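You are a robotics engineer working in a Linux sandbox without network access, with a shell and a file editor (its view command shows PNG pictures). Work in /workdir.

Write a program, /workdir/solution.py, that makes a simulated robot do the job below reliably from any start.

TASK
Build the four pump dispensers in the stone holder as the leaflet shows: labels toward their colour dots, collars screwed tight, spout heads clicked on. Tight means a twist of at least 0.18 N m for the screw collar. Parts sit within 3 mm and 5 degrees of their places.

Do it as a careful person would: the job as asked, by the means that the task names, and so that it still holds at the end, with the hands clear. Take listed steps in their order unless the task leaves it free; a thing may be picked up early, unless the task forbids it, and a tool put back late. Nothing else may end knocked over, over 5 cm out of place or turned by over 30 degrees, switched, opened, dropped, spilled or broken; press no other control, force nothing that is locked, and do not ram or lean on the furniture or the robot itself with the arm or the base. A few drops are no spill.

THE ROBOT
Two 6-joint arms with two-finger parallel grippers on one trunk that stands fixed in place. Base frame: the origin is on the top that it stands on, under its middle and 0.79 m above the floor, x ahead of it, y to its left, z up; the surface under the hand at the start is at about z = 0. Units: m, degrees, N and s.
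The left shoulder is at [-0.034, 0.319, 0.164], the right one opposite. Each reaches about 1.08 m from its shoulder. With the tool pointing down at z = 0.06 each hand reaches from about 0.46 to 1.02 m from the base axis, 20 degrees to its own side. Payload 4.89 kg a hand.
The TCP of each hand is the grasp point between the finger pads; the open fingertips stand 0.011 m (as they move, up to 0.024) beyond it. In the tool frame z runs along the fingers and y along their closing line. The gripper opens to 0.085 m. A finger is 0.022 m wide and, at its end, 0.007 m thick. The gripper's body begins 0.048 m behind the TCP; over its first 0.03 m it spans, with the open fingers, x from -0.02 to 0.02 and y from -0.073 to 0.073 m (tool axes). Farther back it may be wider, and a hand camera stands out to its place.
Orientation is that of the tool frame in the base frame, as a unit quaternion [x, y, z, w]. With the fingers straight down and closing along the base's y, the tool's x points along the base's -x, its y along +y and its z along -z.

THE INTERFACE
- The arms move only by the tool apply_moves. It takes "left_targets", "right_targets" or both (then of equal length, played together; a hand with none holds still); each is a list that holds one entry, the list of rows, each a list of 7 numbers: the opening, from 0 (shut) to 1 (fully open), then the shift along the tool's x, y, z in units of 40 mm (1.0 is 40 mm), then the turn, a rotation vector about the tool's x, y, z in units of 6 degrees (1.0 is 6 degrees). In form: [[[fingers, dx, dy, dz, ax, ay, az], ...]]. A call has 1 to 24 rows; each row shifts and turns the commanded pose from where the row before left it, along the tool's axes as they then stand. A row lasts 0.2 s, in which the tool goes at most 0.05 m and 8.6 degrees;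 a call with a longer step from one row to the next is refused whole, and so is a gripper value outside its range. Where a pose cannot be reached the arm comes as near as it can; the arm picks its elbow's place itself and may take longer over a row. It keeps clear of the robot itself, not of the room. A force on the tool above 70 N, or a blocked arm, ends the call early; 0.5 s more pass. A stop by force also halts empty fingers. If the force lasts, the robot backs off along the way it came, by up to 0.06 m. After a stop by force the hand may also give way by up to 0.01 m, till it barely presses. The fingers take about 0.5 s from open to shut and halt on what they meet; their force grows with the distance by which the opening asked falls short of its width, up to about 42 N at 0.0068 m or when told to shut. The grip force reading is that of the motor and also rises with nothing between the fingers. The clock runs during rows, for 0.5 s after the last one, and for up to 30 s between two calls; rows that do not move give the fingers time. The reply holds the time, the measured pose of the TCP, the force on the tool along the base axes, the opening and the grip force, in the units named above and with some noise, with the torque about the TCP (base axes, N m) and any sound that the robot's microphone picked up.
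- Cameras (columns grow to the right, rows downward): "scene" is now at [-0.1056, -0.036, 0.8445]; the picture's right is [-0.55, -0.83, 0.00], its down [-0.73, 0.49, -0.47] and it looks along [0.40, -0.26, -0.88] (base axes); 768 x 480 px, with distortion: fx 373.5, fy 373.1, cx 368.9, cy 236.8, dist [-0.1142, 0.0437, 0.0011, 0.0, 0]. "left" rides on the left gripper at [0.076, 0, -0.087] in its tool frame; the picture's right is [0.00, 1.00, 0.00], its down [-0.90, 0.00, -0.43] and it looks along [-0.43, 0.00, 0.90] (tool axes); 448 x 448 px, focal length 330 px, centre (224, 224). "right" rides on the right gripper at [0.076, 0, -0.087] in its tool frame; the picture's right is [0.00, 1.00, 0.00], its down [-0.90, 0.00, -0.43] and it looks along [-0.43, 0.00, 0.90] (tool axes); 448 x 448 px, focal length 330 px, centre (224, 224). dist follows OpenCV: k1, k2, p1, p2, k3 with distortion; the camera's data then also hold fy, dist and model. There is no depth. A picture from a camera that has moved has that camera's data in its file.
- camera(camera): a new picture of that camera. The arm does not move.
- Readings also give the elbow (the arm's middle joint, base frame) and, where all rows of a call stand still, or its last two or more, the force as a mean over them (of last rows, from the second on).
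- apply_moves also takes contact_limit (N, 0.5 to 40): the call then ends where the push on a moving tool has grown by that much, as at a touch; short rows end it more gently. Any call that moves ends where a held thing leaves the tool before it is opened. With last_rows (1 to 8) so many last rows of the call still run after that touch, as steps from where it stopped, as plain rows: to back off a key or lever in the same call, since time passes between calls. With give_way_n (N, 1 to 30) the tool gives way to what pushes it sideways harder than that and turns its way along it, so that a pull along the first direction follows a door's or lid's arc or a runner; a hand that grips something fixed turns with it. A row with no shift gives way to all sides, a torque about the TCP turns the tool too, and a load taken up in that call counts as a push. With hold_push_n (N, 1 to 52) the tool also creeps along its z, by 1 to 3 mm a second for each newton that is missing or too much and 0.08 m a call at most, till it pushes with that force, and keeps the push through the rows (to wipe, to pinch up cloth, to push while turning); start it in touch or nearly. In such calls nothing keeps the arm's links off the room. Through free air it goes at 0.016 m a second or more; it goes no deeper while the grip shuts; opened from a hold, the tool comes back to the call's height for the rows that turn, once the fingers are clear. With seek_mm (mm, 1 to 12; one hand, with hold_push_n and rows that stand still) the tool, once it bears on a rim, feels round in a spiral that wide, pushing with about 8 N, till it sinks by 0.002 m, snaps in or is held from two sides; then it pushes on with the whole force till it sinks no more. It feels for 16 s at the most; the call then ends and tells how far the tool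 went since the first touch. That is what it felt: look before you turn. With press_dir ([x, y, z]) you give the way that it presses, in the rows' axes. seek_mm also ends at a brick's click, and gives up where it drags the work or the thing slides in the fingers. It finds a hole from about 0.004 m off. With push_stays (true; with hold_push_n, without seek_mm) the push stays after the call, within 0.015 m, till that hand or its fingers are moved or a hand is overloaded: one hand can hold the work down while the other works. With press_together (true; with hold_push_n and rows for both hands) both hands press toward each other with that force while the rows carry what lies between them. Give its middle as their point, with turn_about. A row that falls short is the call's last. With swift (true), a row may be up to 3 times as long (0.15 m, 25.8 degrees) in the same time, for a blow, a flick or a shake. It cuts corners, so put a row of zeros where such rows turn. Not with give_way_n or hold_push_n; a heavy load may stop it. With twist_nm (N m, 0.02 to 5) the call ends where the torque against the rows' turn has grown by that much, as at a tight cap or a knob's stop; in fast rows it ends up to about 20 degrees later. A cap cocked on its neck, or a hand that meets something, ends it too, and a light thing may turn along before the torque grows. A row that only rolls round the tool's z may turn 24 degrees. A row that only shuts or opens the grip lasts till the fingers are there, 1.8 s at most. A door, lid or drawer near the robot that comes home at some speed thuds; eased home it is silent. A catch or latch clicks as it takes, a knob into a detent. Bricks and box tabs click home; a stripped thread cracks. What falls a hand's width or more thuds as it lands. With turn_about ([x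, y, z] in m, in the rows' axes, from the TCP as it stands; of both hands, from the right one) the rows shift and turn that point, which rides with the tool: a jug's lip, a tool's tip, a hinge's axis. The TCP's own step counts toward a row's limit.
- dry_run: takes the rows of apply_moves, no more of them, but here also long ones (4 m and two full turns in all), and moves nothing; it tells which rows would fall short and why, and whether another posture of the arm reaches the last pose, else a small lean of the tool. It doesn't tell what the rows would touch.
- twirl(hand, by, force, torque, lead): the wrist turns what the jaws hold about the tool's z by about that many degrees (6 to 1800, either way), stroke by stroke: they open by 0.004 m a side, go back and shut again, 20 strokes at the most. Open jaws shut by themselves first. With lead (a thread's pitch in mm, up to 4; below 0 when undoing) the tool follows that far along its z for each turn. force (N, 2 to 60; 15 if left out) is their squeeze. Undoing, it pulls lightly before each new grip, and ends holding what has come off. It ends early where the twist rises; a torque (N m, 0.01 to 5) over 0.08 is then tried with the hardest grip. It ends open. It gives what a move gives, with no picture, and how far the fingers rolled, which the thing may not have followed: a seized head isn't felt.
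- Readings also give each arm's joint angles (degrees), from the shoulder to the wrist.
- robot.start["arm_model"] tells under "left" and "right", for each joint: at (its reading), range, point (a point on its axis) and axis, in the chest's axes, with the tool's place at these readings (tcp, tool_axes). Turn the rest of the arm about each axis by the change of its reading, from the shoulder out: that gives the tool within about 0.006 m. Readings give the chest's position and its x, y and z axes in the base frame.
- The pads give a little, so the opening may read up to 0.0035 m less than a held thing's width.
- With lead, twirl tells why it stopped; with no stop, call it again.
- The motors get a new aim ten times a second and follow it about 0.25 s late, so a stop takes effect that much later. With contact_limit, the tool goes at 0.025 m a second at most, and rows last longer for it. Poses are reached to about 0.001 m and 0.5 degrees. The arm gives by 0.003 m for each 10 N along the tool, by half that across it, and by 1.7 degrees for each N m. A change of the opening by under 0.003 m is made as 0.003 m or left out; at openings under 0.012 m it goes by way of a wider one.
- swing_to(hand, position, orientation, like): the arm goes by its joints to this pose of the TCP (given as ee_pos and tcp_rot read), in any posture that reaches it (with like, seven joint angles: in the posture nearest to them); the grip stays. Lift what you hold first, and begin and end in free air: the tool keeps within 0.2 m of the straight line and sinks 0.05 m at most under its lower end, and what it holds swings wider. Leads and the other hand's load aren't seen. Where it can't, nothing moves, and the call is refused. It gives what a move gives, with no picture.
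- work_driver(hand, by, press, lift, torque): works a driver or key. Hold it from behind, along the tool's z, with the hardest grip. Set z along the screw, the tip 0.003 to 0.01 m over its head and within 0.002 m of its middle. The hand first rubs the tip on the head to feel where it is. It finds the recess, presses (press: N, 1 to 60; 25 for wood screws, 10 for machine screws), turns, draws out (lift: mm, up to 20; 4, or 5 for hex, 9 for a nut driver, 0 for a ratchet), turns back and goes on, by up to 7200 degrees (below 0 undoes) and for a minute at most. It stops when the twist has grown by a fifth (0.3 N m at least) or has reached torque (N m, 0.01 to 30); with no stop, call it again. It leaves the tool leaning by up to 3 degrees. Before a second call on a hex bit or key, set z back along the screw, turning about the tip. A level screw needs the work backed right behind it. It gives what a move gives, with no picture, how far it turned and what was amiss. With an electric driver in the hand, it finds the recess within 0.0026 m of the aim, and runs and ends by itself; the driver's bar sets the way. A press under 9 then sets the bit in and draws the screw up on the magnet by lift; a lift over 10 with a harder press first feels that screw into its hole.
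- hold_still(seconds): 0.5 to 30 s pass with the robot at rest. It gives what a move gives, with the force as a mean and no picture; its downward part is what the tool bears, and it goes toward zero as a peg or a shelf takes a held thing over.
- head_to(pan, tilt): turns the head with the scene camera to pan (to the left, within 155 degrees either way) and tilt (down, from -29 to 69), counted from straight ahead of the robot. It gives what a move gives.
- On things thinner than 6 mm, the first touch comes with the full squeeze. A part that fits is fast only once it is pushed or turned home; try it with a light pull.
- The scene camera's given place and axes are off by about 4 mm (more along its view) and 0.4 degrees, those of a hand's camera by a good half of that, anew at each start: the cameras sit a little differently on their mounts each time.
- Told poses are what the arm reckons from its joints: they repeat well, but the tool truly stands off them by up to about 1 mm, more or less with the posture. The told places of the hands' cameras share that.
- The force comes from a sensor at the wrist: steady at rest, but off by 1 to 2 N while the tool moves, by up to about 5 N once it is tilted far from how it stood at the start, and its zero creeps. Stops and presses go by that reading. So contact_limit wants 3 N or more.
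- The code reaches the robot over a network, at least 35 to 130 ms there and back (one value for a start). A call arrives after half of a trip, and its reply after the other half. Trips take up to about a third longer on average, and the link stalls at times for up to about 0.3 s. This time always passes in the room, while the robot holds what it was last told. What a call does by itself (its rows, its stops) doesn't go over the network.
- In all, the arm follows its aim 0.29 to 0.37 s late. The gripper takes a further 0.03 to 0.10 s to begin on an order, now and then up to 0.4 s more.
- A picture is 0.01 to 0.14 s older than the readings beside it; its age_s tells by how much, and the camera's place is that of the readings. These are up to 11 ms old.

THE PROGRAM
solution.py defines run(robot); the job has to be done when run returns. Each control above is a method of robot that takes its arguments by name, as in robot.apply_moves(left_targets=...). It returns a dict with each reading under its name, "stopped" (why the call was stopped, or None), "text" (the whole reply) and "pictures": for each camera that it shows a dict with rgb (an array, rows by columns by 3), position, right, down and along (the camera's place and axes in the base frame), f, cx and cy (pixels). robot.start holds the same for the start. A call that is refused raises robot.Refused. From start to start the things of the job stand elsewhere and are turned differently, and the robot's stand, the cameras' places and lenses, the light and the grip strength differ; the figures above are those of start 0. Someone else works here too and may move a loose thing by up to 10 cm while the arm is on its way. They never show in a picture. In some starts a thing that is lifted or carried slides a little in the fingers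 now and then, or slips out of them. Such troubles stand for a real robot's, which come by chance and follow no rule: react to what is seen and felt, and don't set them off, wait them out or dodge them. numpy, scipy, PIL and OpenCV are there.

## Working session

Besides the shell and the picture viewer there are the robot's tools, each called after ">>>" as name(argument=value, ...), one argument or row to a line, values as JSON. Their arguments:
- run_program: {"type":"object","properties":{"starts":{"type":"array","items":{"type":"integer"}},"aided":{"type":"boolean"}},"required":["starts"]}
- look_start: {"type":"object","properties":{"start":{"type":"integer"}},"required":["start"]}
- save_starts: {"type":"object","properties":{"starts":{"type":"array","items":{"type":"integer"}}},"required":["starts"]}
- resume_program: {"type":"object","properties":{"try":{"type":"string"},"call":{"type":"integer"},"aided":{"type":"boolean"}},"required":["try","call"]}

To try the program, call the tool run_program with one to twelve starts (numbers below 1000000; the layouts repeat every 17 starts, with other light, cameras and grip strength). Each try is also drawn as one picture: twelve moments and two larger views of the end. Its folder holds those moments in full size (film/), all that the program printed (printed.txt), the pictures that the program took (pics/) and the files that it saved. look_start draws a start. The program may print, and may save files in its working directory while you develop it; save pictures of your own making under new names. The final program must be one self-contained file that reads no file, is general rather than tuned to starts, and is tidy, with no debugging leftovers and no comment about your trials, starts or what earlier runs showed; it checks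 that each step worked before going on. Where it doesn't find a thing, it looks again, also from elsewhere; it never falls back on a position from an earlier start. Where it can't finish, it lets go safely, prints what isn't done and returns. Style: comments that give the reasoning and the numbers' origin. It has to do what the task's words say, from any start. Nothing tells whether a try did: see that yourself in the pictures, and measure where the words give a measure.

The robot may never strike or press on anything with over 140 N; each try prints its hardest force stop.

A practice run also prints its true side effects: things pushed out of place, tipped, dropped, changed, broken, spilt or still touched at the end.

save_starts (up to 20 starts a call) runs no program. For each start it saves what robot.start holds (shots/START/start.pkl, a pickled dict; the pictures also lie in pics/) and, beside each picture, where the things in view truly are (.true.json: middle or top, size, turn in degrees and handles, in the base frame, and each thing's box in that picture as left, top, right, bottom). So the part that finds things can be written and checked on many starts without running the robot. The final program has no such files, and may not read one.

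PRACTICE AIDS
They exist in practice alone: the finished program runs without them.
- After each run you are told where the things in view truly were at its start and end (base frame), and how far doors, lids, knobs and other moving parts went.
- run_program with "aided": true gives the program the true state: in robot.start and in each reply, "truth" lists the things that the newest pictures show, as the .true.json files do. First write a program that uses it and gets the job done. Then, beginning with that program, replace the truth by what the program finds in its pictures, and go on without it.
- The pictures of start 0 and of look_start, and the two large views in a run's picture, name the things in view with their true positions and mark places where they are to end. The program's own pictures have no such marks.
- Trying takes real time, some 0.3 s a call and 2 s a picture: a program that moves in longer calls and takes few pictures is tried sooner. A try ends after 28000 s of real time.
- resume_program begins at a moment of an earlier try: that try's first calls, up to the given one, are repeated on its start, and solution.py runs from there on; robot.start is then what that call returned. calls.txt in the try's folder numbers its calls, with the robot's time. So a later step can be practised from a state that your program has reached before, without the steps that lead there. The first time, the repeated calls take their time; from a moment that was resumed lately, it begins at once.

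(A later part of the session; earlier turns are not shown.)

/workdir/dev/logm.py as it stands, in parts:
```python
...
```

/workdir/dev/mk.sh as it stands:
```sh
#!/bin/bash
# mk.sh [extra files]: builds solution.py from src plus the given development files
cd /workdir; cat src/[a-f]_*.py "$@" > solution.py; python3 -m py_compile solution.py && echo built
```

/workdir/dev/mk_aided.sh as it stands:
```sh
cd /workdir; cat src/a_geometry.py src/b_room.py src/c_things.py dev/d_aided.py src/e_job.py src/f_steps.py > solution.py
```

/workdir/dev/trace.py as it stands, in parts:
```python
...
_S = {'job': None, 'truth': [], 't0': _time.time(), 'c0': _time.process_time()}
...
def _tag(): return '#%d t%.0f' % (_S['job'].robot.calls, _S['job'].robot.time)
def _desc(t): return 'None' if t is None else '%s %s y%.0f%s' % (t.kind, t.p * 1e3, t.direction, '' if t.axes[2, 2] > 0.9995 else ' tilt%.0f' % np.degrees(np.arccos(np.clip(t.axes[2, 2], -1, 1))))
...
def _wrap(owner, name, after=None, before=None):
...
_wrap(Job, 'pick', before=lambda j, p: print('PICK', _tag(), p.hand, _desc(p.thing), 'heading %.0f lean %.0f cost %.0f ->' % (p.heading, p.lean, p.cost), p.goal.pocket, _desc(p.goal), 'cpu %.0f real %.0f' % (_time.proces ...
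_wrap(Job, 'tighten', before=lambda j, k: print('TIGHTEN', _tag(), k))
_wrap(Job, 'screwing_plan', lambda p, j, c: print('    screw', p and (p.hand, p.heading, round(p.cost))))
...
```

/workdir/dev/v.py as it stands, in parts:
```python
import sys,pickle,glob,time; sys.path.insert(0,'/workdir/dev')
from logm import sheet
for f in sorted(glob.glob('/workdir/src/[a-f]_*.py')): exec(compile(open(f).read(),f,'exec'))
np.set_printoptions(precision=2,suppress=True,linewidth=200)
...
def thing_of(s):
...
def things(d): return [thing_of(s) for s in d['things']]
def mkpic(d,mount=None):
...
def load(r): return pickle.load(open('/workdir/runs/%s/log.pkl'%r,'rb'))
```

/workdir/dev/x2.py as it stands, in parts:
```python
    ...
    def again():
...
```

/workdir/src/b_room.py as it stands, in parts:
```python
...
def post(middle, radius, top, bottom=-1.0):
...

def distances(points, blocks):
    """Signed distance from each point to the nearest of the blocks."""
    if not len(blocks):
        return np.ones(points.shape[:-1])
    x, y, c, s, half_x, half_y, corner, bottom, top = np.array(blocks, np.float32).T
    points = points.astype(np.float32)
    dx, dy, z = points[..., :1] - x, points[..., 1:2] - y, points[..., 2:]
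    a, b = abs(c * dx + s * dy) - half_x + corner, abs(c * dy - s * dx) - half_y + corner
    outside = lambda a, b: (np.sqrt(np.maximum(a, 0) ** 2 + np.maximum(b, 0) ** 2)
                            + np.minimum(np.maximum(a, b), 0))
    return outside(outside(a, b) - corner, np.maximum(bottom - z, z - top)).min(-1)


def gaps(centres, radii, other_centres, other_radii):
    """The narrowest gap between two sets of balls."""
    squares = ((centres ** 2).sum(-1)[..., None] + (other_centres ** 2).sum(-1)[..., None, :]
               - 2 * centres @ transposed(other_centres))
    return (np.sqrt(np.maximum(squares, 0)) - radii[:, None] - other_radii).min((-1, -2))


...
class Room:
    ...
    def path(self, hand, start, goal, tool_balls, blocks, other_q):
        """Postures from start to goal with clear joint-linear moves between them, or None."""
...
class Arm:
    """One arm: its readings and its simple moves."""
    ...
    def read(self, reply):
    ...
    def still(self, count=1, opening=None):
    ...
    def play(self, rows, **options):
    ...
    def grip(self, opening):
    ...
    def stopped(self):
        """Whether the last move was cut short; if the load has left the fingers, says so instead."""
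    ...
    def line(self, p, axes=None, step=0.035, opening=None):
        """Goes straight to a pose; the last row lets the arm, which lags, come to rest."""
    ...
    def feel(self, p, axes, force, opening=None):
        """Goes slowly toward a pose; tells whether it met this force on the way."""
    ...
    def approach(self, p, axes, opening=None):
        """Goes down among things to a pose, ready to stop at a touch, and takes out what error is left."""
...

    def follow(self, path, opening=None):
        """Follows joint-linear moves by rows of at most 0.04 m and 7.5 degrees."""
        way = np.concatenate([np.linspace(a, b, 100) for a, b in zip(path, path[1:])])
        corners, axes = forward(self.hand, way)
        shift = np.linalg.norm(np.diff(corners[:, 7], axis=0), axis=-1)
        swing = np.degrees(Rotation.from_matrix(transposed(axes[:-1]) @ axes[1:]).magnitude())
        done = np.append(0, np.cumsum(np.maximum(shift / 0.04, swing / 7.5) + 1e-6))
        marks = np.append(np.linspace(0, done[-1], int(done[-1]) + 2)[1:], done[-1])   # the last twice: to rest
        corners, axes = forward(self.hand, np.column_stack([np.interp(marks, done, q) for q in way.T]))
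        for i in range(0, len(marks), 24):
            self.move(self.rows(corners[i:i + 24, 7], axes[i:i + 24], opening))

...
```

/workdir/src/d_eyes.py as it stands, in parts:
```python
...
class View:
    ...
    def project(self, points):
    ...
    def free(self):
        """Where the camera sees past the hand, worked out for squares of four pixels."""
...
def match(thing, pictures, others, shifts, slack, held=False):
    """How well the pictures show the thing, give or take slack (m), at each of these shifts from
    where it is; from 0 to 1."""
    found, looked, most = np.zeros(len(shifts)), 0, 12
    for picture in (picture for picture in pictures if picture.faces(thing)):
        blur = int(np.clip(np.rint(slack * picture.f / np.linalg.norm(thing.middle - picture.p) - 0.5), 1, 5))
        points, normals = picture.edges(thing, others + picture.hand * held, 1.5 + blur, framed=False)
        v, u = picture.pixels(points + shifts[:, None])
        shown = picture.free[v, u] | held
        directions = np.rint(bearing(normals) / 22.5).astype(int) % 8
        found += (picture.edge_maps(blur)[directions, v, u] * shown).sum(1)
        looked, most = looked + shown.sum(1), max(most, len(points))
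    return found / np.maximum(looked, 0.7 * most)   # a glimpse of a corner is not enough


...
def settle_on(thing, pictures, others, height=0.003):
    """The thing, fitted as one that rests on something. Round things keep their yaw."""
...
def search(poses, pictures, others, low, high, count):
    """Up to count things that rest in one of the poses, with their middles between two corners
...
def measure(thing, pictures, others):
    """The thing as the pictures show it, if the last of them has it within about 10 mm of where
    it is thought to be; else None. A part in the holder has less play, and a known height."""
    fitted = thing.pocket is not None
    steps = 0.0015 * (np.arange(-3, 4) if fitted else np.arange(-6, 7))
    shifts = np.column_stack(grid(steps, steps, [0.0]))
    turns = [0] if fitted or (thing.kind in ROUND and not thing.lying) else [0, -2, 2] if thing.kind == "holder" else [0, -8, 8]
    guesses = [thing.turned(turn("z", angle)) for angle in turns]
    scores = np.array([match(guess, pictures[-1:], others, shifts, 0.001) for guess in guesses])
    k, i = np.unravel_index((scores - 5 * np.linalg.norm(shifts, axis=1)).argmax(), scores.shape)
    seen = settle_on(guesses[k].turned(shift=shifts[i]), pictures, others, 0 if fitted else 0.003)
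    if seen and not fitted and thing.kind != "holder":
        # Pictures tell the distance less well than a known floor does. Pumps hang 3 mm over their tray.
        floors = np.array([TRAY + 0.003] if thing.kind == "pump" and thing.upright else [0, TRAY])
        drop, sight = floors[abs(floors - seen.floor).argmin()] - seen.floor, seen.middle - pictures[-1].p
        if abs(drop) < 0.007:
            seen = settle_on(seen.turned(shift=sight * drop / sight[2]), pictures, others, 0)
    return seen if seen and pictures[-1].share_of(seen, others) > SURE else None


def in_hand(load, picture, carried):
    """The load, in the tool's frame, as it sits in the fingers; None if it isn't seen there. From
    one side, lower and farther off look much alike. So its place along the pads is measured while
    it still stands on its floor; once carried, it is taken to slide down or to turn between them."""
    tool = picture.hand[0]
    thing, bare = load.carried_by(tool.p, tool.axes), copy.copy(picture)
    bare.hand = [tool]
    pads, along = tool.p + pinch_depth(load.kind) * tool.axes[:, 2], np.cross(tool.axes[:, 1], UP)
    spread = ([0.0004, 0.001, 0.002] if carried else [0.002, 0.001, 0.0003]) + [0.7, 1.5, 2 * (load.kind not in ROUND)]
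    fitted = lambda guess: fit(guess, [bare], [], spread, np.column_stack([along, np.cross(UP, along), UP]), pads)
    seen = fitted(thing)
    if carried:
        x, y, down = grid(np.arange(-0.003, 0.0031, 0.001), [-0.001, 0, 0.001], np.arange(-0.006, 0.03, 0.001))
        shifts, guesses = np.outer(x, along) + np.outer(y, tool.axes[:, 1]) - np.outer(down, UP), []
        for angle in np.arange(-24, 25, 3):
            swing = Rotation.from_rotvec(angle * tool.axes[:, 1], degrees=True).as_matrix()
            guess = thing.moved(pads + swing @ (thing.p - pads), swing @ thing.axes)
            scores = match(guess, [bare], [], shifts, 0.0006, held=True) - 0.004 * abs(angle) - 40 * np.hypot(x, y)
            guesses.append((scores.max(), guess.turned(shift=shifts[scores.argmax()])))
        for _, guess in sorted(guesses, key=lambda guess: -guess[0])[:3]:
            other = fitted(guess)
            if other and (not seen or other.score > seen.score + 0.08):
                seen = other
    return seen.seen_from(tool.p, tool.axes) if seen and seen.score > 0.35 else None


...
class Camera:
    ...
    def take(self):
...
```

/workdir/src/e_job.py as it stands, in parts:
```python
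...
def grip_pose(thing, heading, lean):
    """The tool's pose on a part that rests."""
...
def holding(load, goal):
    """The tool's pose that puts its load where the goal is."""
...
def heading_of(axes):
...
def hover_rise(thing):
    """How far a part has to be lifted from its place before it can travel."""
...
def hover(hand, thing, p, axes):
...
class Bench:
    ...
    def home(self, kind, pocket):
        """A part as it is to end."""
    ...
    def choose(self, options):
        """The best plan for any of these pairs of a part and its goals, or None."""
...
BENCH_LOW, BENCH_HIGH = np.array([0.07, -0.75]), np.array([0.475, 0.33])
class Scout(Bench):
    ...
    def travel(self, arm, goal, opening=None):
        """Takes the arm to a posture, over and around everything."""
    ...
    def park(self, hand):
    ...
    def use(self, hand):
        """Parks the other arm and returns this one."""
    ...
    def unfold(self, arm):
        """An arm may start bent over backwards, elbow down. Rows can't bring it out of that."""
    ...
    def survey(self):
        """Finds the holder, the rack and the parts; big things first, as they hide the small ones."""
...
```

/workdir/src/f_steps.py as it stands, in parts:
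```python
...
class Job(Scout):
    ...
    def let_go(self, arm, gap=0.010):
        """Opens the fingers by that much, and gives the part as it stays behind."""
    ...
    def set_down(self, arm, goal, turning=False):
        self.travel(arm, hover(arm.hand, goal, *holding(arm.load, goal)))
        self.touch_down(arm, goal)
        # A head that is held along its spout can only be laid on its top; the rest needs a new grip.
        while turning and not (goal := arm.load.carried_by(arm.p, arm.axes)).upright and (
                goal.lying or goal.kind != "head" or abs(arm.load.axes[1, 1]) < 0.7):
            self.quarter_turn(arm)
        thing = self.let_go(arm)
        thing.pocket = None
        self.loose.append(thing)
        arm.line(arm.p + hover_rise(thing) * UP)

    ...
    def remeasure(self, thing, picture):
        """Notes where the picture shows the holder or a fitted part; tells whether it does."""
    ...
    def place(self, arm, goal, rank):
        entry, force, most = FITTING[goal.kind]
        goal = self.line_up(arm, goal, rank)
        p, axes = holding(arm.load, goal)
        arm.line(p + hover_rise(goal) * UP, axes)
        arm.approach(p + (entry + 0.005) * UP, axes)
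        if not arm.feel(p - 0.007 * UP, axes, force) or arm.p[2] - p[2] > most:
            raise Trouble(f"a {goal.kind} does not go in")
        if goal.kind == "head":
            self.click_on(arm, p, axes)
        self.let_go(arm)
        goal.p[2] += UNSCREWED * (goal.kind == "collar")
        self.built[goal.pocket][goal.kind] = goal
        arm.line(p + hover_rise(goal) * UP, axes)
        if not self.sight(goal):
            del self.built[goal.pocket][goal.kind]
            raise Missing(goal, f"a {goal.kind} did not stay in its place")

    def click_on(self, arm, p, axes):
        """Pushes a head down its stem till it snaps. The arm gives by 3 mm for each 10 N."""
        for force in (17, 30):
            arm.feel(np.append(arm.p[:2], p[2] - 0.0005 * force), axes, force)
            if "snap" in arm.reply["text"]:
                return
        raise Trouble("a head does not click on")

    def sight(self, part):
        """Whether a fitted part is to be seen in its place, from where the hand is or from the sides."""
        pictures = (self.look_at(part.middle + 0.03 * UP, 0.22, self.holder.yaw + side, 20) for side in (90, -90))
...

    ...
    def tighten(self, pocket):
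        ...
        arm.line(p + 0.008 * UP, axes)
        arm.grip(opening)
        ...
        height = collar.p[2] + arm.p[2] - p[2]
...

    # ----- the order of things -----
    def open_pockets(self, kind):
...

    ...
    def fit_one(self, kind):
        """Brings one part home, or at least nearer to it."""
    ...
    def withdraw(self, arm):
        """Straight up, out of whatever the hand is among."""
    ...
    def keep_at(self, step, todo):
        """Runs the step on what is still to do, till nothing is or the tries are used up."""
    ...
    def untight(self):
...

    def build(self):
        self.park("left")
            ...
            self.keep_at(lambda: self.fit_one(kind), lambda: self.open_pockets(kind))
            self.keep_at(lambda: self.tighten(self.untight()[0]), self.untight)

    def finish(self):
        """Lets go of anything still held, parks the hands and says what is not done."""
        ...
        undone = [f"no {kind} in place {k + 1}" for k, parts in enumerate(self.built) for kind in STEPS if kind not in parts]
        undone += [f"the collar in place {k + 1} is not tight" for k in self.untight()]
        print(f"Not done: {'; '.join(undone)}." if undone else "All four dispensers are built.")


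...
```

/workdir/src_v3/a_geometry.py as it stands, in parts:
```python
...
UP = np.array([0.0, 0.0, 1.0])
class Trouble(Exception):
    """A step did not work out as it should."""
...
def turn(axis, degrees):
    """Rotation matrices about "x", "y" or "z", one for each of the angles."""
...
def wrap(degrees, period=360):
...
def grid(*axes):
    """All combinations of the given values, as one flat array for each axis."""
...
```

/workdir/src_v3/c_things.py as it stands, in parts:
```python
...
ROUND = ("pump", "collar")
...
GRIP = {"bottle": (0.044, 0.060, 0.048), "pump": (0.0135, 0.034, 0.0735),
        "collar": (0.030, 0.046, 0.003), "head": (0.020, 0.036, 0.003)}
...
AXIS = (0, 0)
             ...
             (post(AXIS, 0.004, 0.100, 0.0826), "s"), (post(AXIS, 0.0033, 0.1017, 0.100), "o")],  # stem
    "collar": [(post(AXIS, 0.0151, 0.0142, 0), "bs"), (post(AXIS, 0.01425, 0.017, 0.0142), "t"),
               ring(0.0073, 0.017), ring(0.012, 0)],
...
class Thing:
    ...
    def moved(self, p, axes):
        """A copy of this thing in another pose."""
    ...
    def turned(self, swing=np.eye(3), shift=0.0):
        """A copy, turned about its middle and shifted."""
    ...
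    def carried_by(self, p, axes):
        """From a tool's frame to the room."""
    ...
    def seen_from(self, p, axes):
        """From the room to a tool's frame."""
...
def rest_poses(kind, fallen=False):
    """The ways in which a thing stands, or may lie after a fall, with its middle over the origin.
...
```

```bash
cd /workdir; cat > dev/ed.py <<'E'
def sub(f,a,b):
    s=open(f).read(); assert s.count(a)==1,(f,a,s.count(a)); open(f,'w').write(s.replace(a,b))
def between(f,a,b,new):
    s=open(f).read(); i=s.index(a); j=s.index(b,i); open(f,'w').write(s[:i]+new+s[j:])
A,B,C,D,E,F=['/workdir/src/'+n+'.py' for n in ('a_geometry','b_room','c_things','d_eyes','e_job','f_steps')]
T='/workdir/dev/trace.py'
E
python3 - <<'X'
import sys; sys.path.insert(0,'/workdir/dev')
from ed import *
sub(C,'(post(AXIS, 0.0151, 0.0142, 0), "bs")','(post(AXIS, 0.0151, 0.0142, 0), "obs")')
between(D,'    turns = [0] if fitted or','    guesses = [thing.turned(turn("z", angle))','''    turns = ([0, -2, 2] if thing.kind == "holder" else np.arange(-24, 25, 6) if thing.kind == "head" else
             [0] if fitted or (thing.kind in ROUND and not thing.lying) else [0, -8, 8])
''')
sub(D,'''        if abs(drop) < 0.007:
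            seen = settle_on(seen.turned(shift=sight * drop / sight[2]), pictures, others, 0)
''','''        seen = settle_on(seen.turned(shift=sight * drop / sight[2]), pictures, others, 0)
''')
between(D,'    seen = fitted(thing)\n','    return seen.seen_from(tool.p','''    x, y, down = grid(np.arange(-0.003, 0.0031, 0.001), [-0.001, 0, 0.001], np.arange(-0.006, 0.03, 0.001) * carried)
    shifts = np.unique(np.outer(x, along) + np.outer(y, tool.axes[:, 1]) - np.outer(down, UP), axis=0)
    guesses = {}

    def try_out(tilt, spin):
        swing = Rotation.from_rotvec(tilt * tool.axes[:, 1], degrees=True).as_matrix()
        guess = thing.moved(pads + swing @ (thing.p - pads), swing @ thing.axes @ turn("z", spin))
        scores = match(guess, [bare], [], shifts, 0.0006, held=True) - 40 * np.linalg.norm(shifts[:, :2], axis=1)
        guesses[tilt, spin] = scores.max() - 0.004 * abs(tilt) - 0.001 * abs(spin), guess.turned(shift=shifts[scores.argmax()])

    ranked = lambda: sorted(guesses, key=lambda angles: -guesses[angles][0])
    for spin in range(-48, 49, 4) if load.kind == "head" else [0]:   # its spout is a lever to spin it by
        try_out(0, spin)
    spin = ranked()[0][1]
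    for tilt in range(-24, 25, 3) if carried else []:
        try_out(tilt, spin)
    seen = fitted(thing)
    for angles in ranked()[:3]:
        other = fitted(guesses[angles][1])
        if other and (not seen or other.score > seen.score + 0.08):
            seen = other
''')
sub(B,'''    def follow(self, path''','''    def seek(self, force):
        """Bearing on a rim, feels round for the hole and pushes down into it."""
        self.play(self.still(2), hold_push_n=force, seek_mm=3, press_dir=(-UP @ self.axes).tolist())
        self.stopped()

    def follow(self, path''')
between(F,'        arm.approach(p + (entry + 0.005) * UP, axes)\n','        self.let_go(arm)\n        goal.p[2]','''        arm.approach(p + (entry + 0.005) * UP, axes)
        if goal.kind == "head":   # its spout has to point right before it clicks: a last look
            arm.load = in_hand(arm.load, self.cameras[arm.hand].take(), True) or arm.load
            p, axes = holding(arm.load, goal)
            arm.approach(p + (entry + 0.003) * UP, axes)
        touched = arm.feel(p - 0.007 * UP, axes, force)
        if most < arm.p[2] - p[2] < entry + 0.003 and goal.kind != "pump":   # on a rim; a tube would bend
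            arm.seek(10)
        if not touched or arm.p[2] - p[2] > most:
            raise Trouble(f"a {goal.kind} does not go in")
        if goal.kind == "head":
            self.click_on(arm, p, axes)
''')
between(F,'        for force in (17, 30):','        raise Trouble("a head does not click on")','''        for force in (17, 30, None):
            if "snap" in arm.reply["text"]:
                return
            if force:
                arm.feel(np.append(arm.p[:2], p[2] - 0.0005 * force), axes, force)
''')
X
cat > dev/x3.py <<'E'

# one pocket only; the head is offset and skewed on purpose, then twisted back
def _build(self):
    self.park("left"); self.unfold(self.arms["right"]); self.survey()
    self.fit_one('bottle')
    self.fit_one('pump'); self.fit_one('collar'); self.tighten(self.untight()[0])
    lu = self.line_up
    def skew(arm, goal, rank):
        g = lu(arm, goal, rank); print('MARK', _tag())
        return g.moved(g.p + [0.0022, 0.001, 0] * np.array(rank == 0), turn('z', 15) @ g.axes)
    self.line_up = skew
    self.fit_one('head')
    head = [p['head'] for p in self.built if 'head' in p][0]; arm = self.arms[self.hand]
    def truth():
        self.cameras[arm.hand].take(); print([(t['name'], t['centre'], t['yaw'], t['tilt']) for t in _S['truth'] if np.linalg.norm((t['centre'] - head.p)[:2]) < 0.02])
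    truth()
    p, axes = grip_pose(head, heading_of(arm.axes), 0.0)
    arm.approach(p, axes, 0.036); arm.grip(0); print('w', arm.width, arm.torque)
    for k in range(1, 6):
        arm.line(p, turn('z', -3 * k) @ axes); print(k, arm.torque * 100); truth()
    arm.grip(0.036); arm.line(p + 0.04 * UP); truth()
Job.build = _build
E
dev/mk.sh dev/trace.py dev/x3.py; export OMP_NUM_THREADS=1 OPENBLAS_NUM_THREADS=1; cat > tmp/a.py <<'E'
import sys; sys.path.insert(0,'/workdir/dev')
from v import *
L=load('021_start13')
for n,d in enumerate(L):
    if d['load'] and d['load']['kind']=='head':
        p=mkpic(d); ld=thing_of(d['load']); t=time.time(); s=in_hand(ld,p,d['tag']=='peek'); w=s.carried_by(*p.tool)
        T=min([x for x in truth(d) if x.kind=='head'],key=lambda x:np.linalg.norm(x.p-w.p))
        print(n,d['tag'],s.score,(w.p-T.p)*1e3,wrap(w.yaw-T.yaw),time.time()-t)
for ids in ((89,90),(74,75),(84,85)):
    P=[mkpic(L[i]) for i in ids]; T=things(L[ids[0]]); c=min([t for t in T if t.kind=='collar'],key=lambda t:np.linalg.norm(P[1].project(t.middle)-224))
    for k in (1,2):
        s=measure(c,P[:k],[t for t in T if t is not c]); print(ids,s.p*1e3,s.score); c.p=s.p
p=mkpic(L[120]); T=things(L[120]); h=[t for t in T if t.kind=='head' and t.pocket==3][0]; s=measure(h,[p],[t for t in T if t is not h]); print(s.yaw,s.score)
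E
python3 tmp/a.py
```

```text
built
103 close_on 0.7661626558440289 [-0.03  0.6  -1.04] -0.2519208464131566 7.836825132369995
104 peek 0.7769108740167853 [ 0.75  0.39 -0.87] -0.1021487997863062 1.7944560050964355
108 close_on 0.8704428252720117 [-0.06  0.08 -0.11] 0.48664235691862245 5.961466550827026
109 peek 0.8321363205788599 [ 0.13 -0.62 -0.92] -0.10466356030627821 1.6493346691131592
113 close_on 0.8126051983483151 [ 0.08  0.13 -1.02] 0.31704385282168346 7.326754570007324
114 peek 0.8328513058745384 [ 0.1  -0.52 -0.65] 0.02029200801749198 1.3305344581604004
118 close_on 0.8041144719745144 [ 0.07  0.14 -1.08] 0.46248863475588564 4.586066484451294
119 peek 0.7980201460749626 [ 0.4  -0.22 -0.73] 0.2237897155698363 2.1207244396209717
(89, 90) [ 188.52 -396.36    6.  ] 0.719808289870625
(89, 90) [ 188.34 -396.14    6.  ] 0.6534518248906944
(74, 75) [ 383.44 -524.26    6.  ] 0.8209230580898113
(74, 75) [ 385.13 -525.79    0.  ] 0.8118545185550762
(84, 85) [ 272.31 -385.69    6.  ] 0.5669847860292669
(84, 85) [ 272.15 -385.19    6.  ] 0.6595391140762215
-166.97053229016083 0.7576617250869818
```

>>> run_program(
  starts=[3],
  aided=true,
)

```text
start 3: the program ran to its end; ended at 442 s after 141 calls; force stops 0; side effects: none; picture: runs/023_start3/film.png
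truly, at the start (base frame, m): stone holder middle [0.29, -0.13, 0.016], turned -90.0 degrees; square bottle middle [0.411, 0.082, 0.053], turned -89.0 degrees; square bottle middle [0.332, 0.158, 0.053], turned -89.0 degrees; square bottle middle [0.409, 0.16, 0.053], turned -89.0 degrees; square bottle middle [0.334, 0.08, 0.053], turned -89.0 degrees; dip tube pump middle [0.338, -0.393, 0.06], turned -90.0 degrees; dip tube pump middle [0.404, -0.393, 0.06], turned -90.0 degrees; spout head middle [0.254, 0.187, 0.016], turned -142.0 degrees; screw collar middle [0.159, -0.284, 0.009], turned -88.0 degrees; spout head middle [0.228, 0.054, 0.016], turned 116.0 degrees; screw collar middle [0.365, -0.473, 0.009], turned -104.0 degrees; spout head middle [0.174, 0.192, 0.016], turned -149.0 degrees; screw collar middle [0.435, -0.476, 0.009], turned 96.0 degrees; spout head middle [0.202, -0.14, 0.01], turned 119.0 degrees; bottle cap middle [0.559, -0.143, 0.185], turned -88.0 degrees; bottle cap middle [0.561, -0.024, 0.15], turned -87.0 degrees
truly, at the end (base frame, m): stone holder middle [0.29, -0.13, 0.016], turned -90.0 degrees; square bottle middle [0.29, -0.028, 0.057], turned -93.0 degrees; square bottle middle [0.332, 0.158, 0.053], turned -89.0 degrees; square bottle middle [0.409, 0.16, 0.053], turned -89.0 degrees; square bottle middle [0.334, 0.08, 0.053], turned -89.0 degrees; dip tube pump middle [0.206, -0.393, 0.06], turned -90.0 degrees; dip tube pump middle [0.272, -0.393, 0.06], turned -90.0 degrees; dip tube pump middle [0.29, -0.028, 0.084], turned -87.0 degrees; dip tube pump middle [0.404, -0.393, 0.06], turned -90.0 degrees; screw collar middle [0.29, -0.028, 0.099], turned 142.0 degrees; spout head middle [0.28, -0.028, 0.133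], turned -90.0 degrees; screw collar middle [0.159, -0.284, 0.009], turned -88.0 degrees; spout head middle [0.228, 0.054, 0.016], turned 116.0 degrees; screw collar middle [0.365, -0.473, 0.009], turned -104.0 degrees; spout head middle [0.174, 0.192, 0.016], turned -149.0 degrees; screw collar middle [0.435, -0.476, 0.009], turned 96.0 degrees
truly, parts that move: flip lid turns from 0 (shut) to 150 (open) degrees: -0 at the start, -0 to -0 on the way, -0 at the end
1  0. ] 0 sc 0.98 ERR [-0.1  0.  -0. ]
MARK #111 t397
    feel #113 t406 False off [-0.4  0.4 -0.2] f [-0.1  0.1 -0.2] w 20.1
    in_hand pic29 moved [ 0.  -0.   0.1] turn [ 0.1 -0.3 -0. ] sc 0.84 ERR [-0.2 -0.2 -1. ] 0 truetilt 1
    feel #116 t413 False off [ 0.5 -0.1 -0.2] f [ 0.2  0.3 -0.2] w 20.1
    feel #118 t415 True off [-0.5 -0.2 14.8] f [ 0.2  0.1 -1.1] w 20.1
      #119 t417 apply_moves ['heard: snap']
    feel #119 t417 True off [ 1.2 -0.4  7.6] f [0.1 0.2 1.2] w 20.1
    measure pic[30] head moved [ 0.6 -0.4  0. ] -0 sc 0.89 ERR [-0.2  0.1 -0.5] -0 truetilt 1
[('square bottle', [0.291, -0.028, 0.057], -90.0, 0), ('dip tube pump', [0.291, -0.028, 0.084], -84.0, 0), ('screw collar', [0.291, -0.028, 0.099], 146.0, 0), ('spout head', [0.281, -0.031, 0.133], -75.0, 1)]
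    feel #124 t427 False off [ 0.2  0.3 -0.2] f [-0.2 -0.1 -0.1] w 36.0
w 0.0201 [ 0.1 -0.   0. ]
1 [-2. -1.  2.]
[('square bottle', [0.29, -0.028, 0.057], -92.0, 0), ('dip tube pump', [0.291, -0.029, 0.084], -86.0, 0), ('screw collar', [0.29, -0.029, 0.099], 143.0, 0), ('spout head', [0.281, -0.031, 0.133], -78.0, 1)]
2 [-3. -2.  2.]
[('square bottle', [0.29, -0.028, 0.057], -93.0, 0), ('dip tube pump', [0.291, -0.028, 0.084], -87.0, 0), ('screw collar', [0.29, -0.028, 0.099], 142.0, 0), ('spout head', [0.281, -0.03, 0.133], -81.0, 1)]
3 [-3. -1.  3.]
[('square bottle', [0.29, -0.028, 0.057], -93.0, 0), ('dip tube pump', [0.291, -0.028, 0.084], -87.0, 0), ('screw collar', [0.29, -0.028, 0.099], 142.0, 0), ('spout head', [0.281, -0.029, 0.133], -84.0, 1)]
4 [-5.  0.  4.]
[('square bottle', [0.29, -0.028, 0.057], -93.0, 0), ('dip tube pump', [0.291, -0.028, 0.084], -87.0, 0), ('screw collar', [0.29, -0.028, 0.099], 142.0, 0), ('spout head', [0.281, -0.029, 0.133], -87.0, 1)]
5 [-4. -2.  3.]
[('square bottle', [0.29, -0.028, 0.057], -93.0, 1), ('dip tube pump', [0.291, -0.029, 0.084], -87.0, 1), ('screw collar', [0.291, -0.028, 0.099], 142.0, 1), ('spout head', [0.281, -0.029, 0.133], -90.0, 1)]
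[('square bottle', [0.29, -0.028, 0.057], -93.0, 0), ('dip tube pump', [0.29, -0.028, 0.084], -87.0, 0), ('screw collar', [0.29, -0.028, 0.099], 142.0, 0), ('spout head', [0.28, -0.028, 0.133], -90.0, 2)]
Not done: no bottle in place 2; no pump in place 2; no collar in place 2; no head in place 2; no bottle in place 3; no pump in place 3; no collar in place 3; no head in place 3; no bottle in place 4; no pump in place 4; no collar in place 4; no head in place 4.
END #141 t442 cpu 184 real 533
```

```bash
cd /workdir; export OMP_NUM_THREADS=1 OPENBLAS_NUM_THREADS=1; cat > tmp/a.py <<'E'
import sys; sys.path.insert(0,'/workdir/dev')
from v import *
import cProfile,pstats
L=load('021_start13')
for n in (103,104):
    d=L[n]; p=mkpic(d); ld=thing_of(d['load'])
    pr=cProfile.Profile(); pr.enable(); s=in_hand(ld,p,d['tag']=='peek'); pr.disable(); pstats.Stats(pr).sort_stats('tottime').print_stats(5)
E
python3 tmp/a.py | grep -v '^$'; grep PICK runs/023_start3/printed.txt | cut -c1-200; uptime; ps aux --sort=-%cpu | head -5
```

```text
         48670 function calls in 1.655 seconds
   Ordered by: internal time
   List reduced from 224 to 5 due to restriction <5>
   ncalls  tottime  percall  cumtime  percall filename:lineno(function)
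       91    0.580    0.006    0.984    0.011 /workdir/src/b_room.py:16(distances)
      182    0.307    0.002    0.307    0.002 /workdir/src/b_room.py:24(<lambda>)
       46    0.199    0.004    1.289    0.028 /workdir/src/d_eyes.py:57(shows)
      982    0.182    0.000    0.182    0.000 {method 'reduce' of 'numpy.ufunc' objects}
       91    0.093    0.001    1.078    0.012 /workdir/src/c_things.py:148(depth)
         62006 function calls in 1.543 seconds
   Ordered by: internal time
   List reduced from 205 to 5 due to restriction <5>
   ncalls  tottime  percall  cumtime  percall filename:lineno(function)
      331    0.309    0.001    0.309    0.001 /workdir/src/d_eyes.py:44(project)
      125    0.273    0.002    0.548    0.004 /workdir/src/b_room.py:16(distances)
       42    0.193    0.005    1.322    0.031 /workdir/src/d_eyes.py:199(match)
     1351    0.189    0.000    0.189    0.000 {method 'reduce' of 'numpy.ufunc' objects}
      250    0.164    0.001    0.164    0.001 /workdir/src/b_room.py:24(<lambda>)
PICK #17 t67 left bottle [409.4  82.3   5.5] y-88 heading 182 lean 0 cost 12 -> 0 bottle [289.  -27.4  10. ] y-90 cpu 83 real 121
PICK #37 t120 left pump [ 336.9 -392.4    8.3] y0 heading 120 lean 0 cost 3 -> 0 pump [288.9 -27.8  33. ] y10 cpu 110 real 192
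PICK #56 t177 left collar [ 217.9 -320.7    5.9] y0 heading 110 lean 0 cost 0 -> 0 collar [288.9 -27.8  91. ] y20 cpu 132 real 251
PICK #87 t329 left head [259.1 179.4   5.6] y-142 heading 128 lean 0 cost 1 -> 0 head [288.9 -27.8 122.5] y-90 cpu 149 real 391
 20:25:15 up  5:18,  0 users,  load average: 0.24, 0.28, 0.27
USER       PID %CPU %MEM    VSZ   RSS TTY      STAT START   TIME COMMAND
root        43  0.2  0.0      0     0 ?        SN   15:07   0:56 [khugepaged]
root      4579  0.2  0.0      0     0 ?        I    20:13   0:01 [kdamond.0]
root         1  0.1  0.2  62384 11680 ?        S<Ll 15:07   0:32 /process_api --firecracker-init --addr 0.0.0.0:2024 --max-ws-buffer-size 32768 --block-local-connections --log-vsock-port 5002 --control-vsock-port 5001 --listen-vsock-port 2024 --tcp-readiness-only --auth-required
```

```bash
cd /workdir; export OMP_NUM_THREADS=1 OPENBLAS_NUM_THREADS=1; cat > tmp/b.py <<'E'
import sys; sys.path.insert(0,'/workdir/dev')
from v import *
import cProfile,pstats
L=load('021_start13')
t=time.time()
for n in (103,108,113):
    p=mkpic(L[n]); p.free
print('free',(time.time()-t)/3)
P=[mkpic(d) for d in L[:5]]; T=[t for t in things(L[5]) if t.kind!='head']
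pr=cProfile.Profile(); pr.enable(); r=search(rest_poses('head'),P,T,BENCH_LOW,BENCH_HIGH,4); pr.disable(); pstats.Stats(pr).sort_stats('tottime').print_stats(8)
E
python3 tmp/b.py | grep -v '^$'
python3 - <<'X'
import sys; sys.path.insert(0,'/workdir/dev')
from ed import *
between(B,'    x, y, c, s, half_x, half_y, corner, bottom, top = np.array(blocks','def gaps','''    x, y, c, s, half_x, half_y, corner, bottom, top = np.array(blocks, np.float32).T[..., None]
    outside = lambda a, b: (np.sqrt(np.maximum(a, 0) ** 2 + np.maximum(b, 0) ** 2)
                            + np.minimum(np.maximum(a, b), 0))
    nearest = []
    # In batches that fit the processor's cache.
    for px, py, z in np.array_split(points.reshape(-1, 3).T.astype(np.float32, "C"), points.size * len(blocks) // 60000 + 1, 1):
        dx, dy = px - x, py - y
        a, b = abs(c * dx + s * dy) - half_x + corner, abs(c * dy - s * dx) - half_y + corner
        nearest.append(outside(outside(a, b) - corner, np.maximum(bottom - z, z - top)).min(0))
    return np.concatenate(nearest).reshape(points.shape[:-1])


''')
sub(D,'shown = picture.free[v, u] | held','shown = np.ones(v.shape, bool) if held else picture.free[v, u]')
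X
python3 tmp/b.py | grep -v '^$'
```

```text
free 1.5988721052805583
         3863908 function calls (3854930 primitive calls) in 23.563 seconds
   Ordered by: internal time
   List reduced from 242 to 8 due to restriction <8>
   ncalls  tottime  percall  cumtime  percall filename:lineno(function)
     5804    4.178    0.001    8.586    0.001 /workdir/src/b_room.py:16(distances)
    94300    2.906    0.000    2.906    0.000 {method 'reduce' of 'numpy.ufunc' objects}
    11608    2.732    0.000    2.732    0.000 /workdir/src/b_room.py:24(<lambda>)
    25740    2.310    0.000    2.310    0.000 /workdir/src/d_eyes.py:44(project)
     1262    1.276    0.001   14.206    0.011 /workdir/src/d_eyes.py:199(match)
     4568    1.187    0.000    4.261    0.001 /workdir/src/d_eyes.py:17(shape_edges)
     4573    0.843    0.000   10.069    0.002 /workdir/src/d_eyes.py:57(shows)
     4568    0.606    0.000   11.997    0.003 /workdir/src/d_eyes.py:75(edges)
free 0.20342055956522623
         4003426 function calls (3994448 primitive calls) in 19.955 seconds
   Ordered by: internal time
   List reduced from 248 to 8 due to restriction <8>
   ncalls  tottime  percall  cumtime  percall filename:lineno(function)
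    25740    2.624    0.000    2.624    0.000 /workdir/src/d_eyes.py:44(project)
    95145    1.545    0.000    1.545    0.000 {method 'reduce' of 'numpy.ufunc' objects}
     1262    1.409    0.001   13.864    0.011 /workdir/src/d_eyes.py:199(match)
     4568    1.367    0.000    4.962    0.001 /workdir/src/d_eyes.py:17(shape_edges)
     5804    1.354    0.000    3.009    0.001 /workdir/src/b_room.py:16(distances)
    13298    1.032    0.000    1.032    0.000 /workdir/src/b_room.py:21(<lambda>)
     4573    0.990    0.000    4.826    0.001 /workdir/src/d_eyes.py:57(shows)
```

```bash
cd /workdir; python3 - <<'X'
import sys; sys.path.insert(0,'/workdir/dev')
from ed import *
between(F,'    def click_on','    def sight','''    def click_on(self, arm, goal):
        """Pushes a head down its stem till it snaps. The arm gives by 3 mm for each 10 N."""
        for force in (17, 25, 30):
            if "snap" not in arm.reply["text"]:
                p, axes = holding(arm.load, goal)
                arm.feel(np.append(arm.p[:2], p[2] - 0.0005 * force), axes, force)
            if "snap" in arm.reply["text"]:
                return
            arm.load = in_hand(arm.load, self.cameras[arm.hand].take(), True) or arm.load   # the pads may slide instead
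            if arm.load.carried_by(arm.p, arm.axes).p[2] < goal.p[2] + 0.002:
                return
        raise Trouble("a head does not click on")

''')
sub(F,'self.click_on(arm, p, axes)','self.click_on(arm, goal)')
sub(F,'''    # ----- the order of things''','''    def straighten(self, head):
        """Turns a head that is clicked on till its spout points to the front."""
        plan = self.choose([(head, [self.home("head", head.pocket)])])
        if plan is None:
            raise Trouble("no hand gets at a head to turn it")
        arm = self.use(plan.hand)
        self.travel(arm, hover(arm.hand, head, *holding(plan.load, head)), GRIP["head"][1])
        self.remeasure(head, self.cameras[arm.hand].take())
        p, axes = holding(plan.load, head)
        off = wrap(head.yaw - self.holder.yaw)
        arm.approach(p, axes)
        arm.grip(0)
        # The bottle turns along through its 3 degrees of play; going that far beyond and back centres it again.
        for swing in turn("z", [-off - 3 * np.sign(off), -off]):
            arm.line(head.p + swing @ (p - head.p), swing @ axes)
        arm.grip(GRIP["head"][1])
        head.axes = self.holder.axes
        arm.line(arm.p + hover_rise(head) * UP)
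        self.sight(head)

    # ----- the order of things''')
sub(F,'''        arm = self.arms[self.hand]
        self.withdraw(arm)
        if arm.load:''','''        arm = self.arms[self.hand]
        if arm.opening == 0 and not arm.load:
            arm.grip(min(arm.width + 0.010, Arm.FULL))
        self.withdraw(arm)
        if arm.load:''')
sub(F,'''    def build(self):''','''    def skewed(self):
        """The heads that point over 3 degrees off; 5 are allowed, and the pictures tell it to about 1."""
        return [parts["head"] for parts in self.built if "head" in parts and abs(wrap(parts["head"].yaw - self.holder.yaw)) > 3]

    def build(self):''')
sub(F,'''            self.keep_at(lambda: self.tighten(self.untight()[0]), self.untight)
''','''            self.keep_at(lambda: self.tighten(self.untight()[0]), self.untight)
        self.keep_at(lambda: self.straighten(self.skewed()[0]), self.skewed)
''')
sub(F,'''for k in self.untight()]
        print(''','''for k in self.untight()]
        undone += [f"the head in place {head.pocket + 1} is askew" for head in self.skewed()]
        print(''')
sub(T,"_wrap(Job, 'tighten'","_wrap(Job, 'straighten', before=lambda j, h: print('STRAIGHTEN', _tag(), _desc(h)))\n_wrap(Arm, 'seek', lambda r, a, f: print('    seek', _tag(), a.p * 1e3))\n_wrap(Job, 'tighten'")
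X
cat > dev/notable.sh <<'E'
#!/bin/bash
# notable.sh run : only lines that are out of the ordinary
grep -v "changed by as much\|^    feel.*False\|^    read\|heard: snap\|strokes: [0-9]'\]$\|rose to the torque\|^    screw\|gauge rise -\?0\." /workdir/runs/$1/printed.txt | cut -c1-${2:-160} \
| grep -v "measure.*moved \[ *-\?[0-2]\.[0-9]* *-\?[0-2]\.[0-9]* *-\?[0-3]\.[0-9]* *\].*sc \(0.[6789]\|1.0\).*\(ERR \[ *-\?[01]\.. *-\?[01]\.. *-\?[01]\.. *\]\( -\?[0-2]\)\?\( truetilt 1\)\?\|no truth)\|[0-9]\)$" \
| grep -v "in_hand.*moved \[ *-\?[01]\.[0-9]* *-\?[01]\.[0-9]* *-\?0\.[0-9]* *\] turn \[ *-\?[01]\.[0-9]* *-\?[01]\.[0-9]* *-\?[012]\.[0-9]* *\] sc 0.[6789].\( ERR \[ *-\?[01]\.. *-\?[01]\.. *-\?[01]\.. *\]\( -\?[0-2]\)\?\( truetilt 1\)\?\| (no truth)\)\?$" \
| grep -v "^    feel.*True off \[ *-\?[01]\.. *-\?[01]\.. *\([5678]\|15\|16\)\.. *\]"
E
chmod +x dev/notable.sh; dev/notable.sh 021_start0 | tail -n +28; cat > dev/x_fast.py <<'E'

def _no_tighten(self, pocket):
    self.tight[pocket] = True
Job.tighten = _no_tighten
E
dev/mk.sh dev/trace.py dev/x_fast.py
```

```text
PICK #76 t180 left bottle [430.4  -4.8   8.2] y-88 heading -88 lean 15 cost 36 -> 0 bottle [ 237.  -192.5   10. ] y-12 cpu 60 real 268
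PICK #96 t226 right pump [ 338.9 -493.4    8.4] y0 heading 140 lean 0 cost 0 -> 3 pump [ 435.5 -235.7   33. ] y68 cpu 68 real 339
PICK #118 t286 right pump [ 405.7 -493.6    7.9] y0 heading 150 lean 0 cost 0 -> 2 pump [ 369.1 -221.2   33. ] y38 cpu 95 real 454
    in_hand pic34 moved [ 0.9 -0.7 -0. ] turn [ 0.3 -0.4 -0. ] sc 0.71 ERR [ 1.  0. -0.]
PICK #138 t348 right pump [ 272.6 -493.3    8.4] y0 heading 120 lean 15 cost 12 -> 1 pump [ 302.6 -206.7   33. ] y78 cpu 115 real 562
PICK #158 t395 right pump [ 206.4 -493.1    8.9] y0 heading 130 lean 25 cost 20 -> 0 pump [ 236.2 -192.2   33. ] y78 cpu 129 real 649
PICK #178 t446 right collar [ 404.7 -434.9    6.4] y0 heading 120 lean 0 cost 1 -> 3 collar [ 435.5 -235.7   91. ] y98 cpu 152 real 749
PICK #197 t500 right collar [ 242.5 -428.9    6.2] y0 heading 210 lean 25 cost 21 -> 2 collar [ 369.1 -221.2   91. ] y-22 cpu 169 real 845
    feel #214 t539 True off [ 0.3 -0.4 20. ] f [-0.3  0.9  0.9] w 30.0
PICK #217 t542 right collar [ 301.5 -448.9    6.3] y0 heading 250 lean 25 cost 22 -> 1 collar [ 302.6 -206.7   91. ] y-52 cpu 184 real 921
PICK #237 t590 right collar [ 142.5 -525.5    2. ] y0 heading 120 lean 35 cost 45 -> 0 collar [ 236.2 -192.2   91. ] y78 cpu 197 real 1002
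    feel #245 t611 True off [ 0.  -0.1  4.7] f [-0.9 -1.1 -0.5] w 46.3
    in_hand pic65 moved [-0.2 -0.1 -0.4] turn [0.  0.2 0. ] sc 0.79 ERR [ 0.   0.2 -0.1] truetilt 2
    feel #255 t630 True off [ 0.2  0.  19. ] f [-0.4  0.4  3.9] w 28.4
TIGHTEN #258 t633 0
TIGHTEN #269 t740 1
TIGHTEN #280 t848 2
TIGHTEN #291 t954 3
PICK #302 t1059 right head [295.7 125.1  -0.6] y-20 heading 238 lean 0 cost 18 -> 3 head [ 435.5 -235.7  122.5] y-12 cpu 218 real 1537
    feel #310 t1078 True off [-0.4  0.1  4.7] f [-0.3  0.1  2.1] w 36.4
    in_hand pic74 moved [ 0.1 -0.2 -0.1] turn [0.  0.6 0.2] sc 0.75 ERR [0.5 0.3 0.7] -0 truetilt 2
    measure pic[74] pump moved [ 0.1 -0.3  0. ] 0 sc 0.92 ERR [ 0.  1. -0.]
    feel #320 t1094 True off [ 1.5 -0.3 11.9] f [-0.6 -0.2 -0.2] w 19.6
PICK #323 t1097 right head [193.8  57.4   6.3] y157 heading 247 lean 0 cost 2 -> 2 head [ 369.1 -221.2  122.5] y-12 cpu 228 real 1584
PICK #343 t1142 right head [257.3  -6.4   6.1] y-122 heading 148 lean 0 cost 3 -> 1 head [ 302.6 -206.7  122.5] y-12 cpu 239 real 1637
PICK #363 t1183 right head [ 216.5 -109.5    0.4] y-140 heading 130 lean 0 cost 3 -> 0 head [ 236.2 -192.2  122.5] y-12 cpu 249 real 1680
All four dispensers are built.
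END #388 t1236 cpu 256 real 1729
built
```

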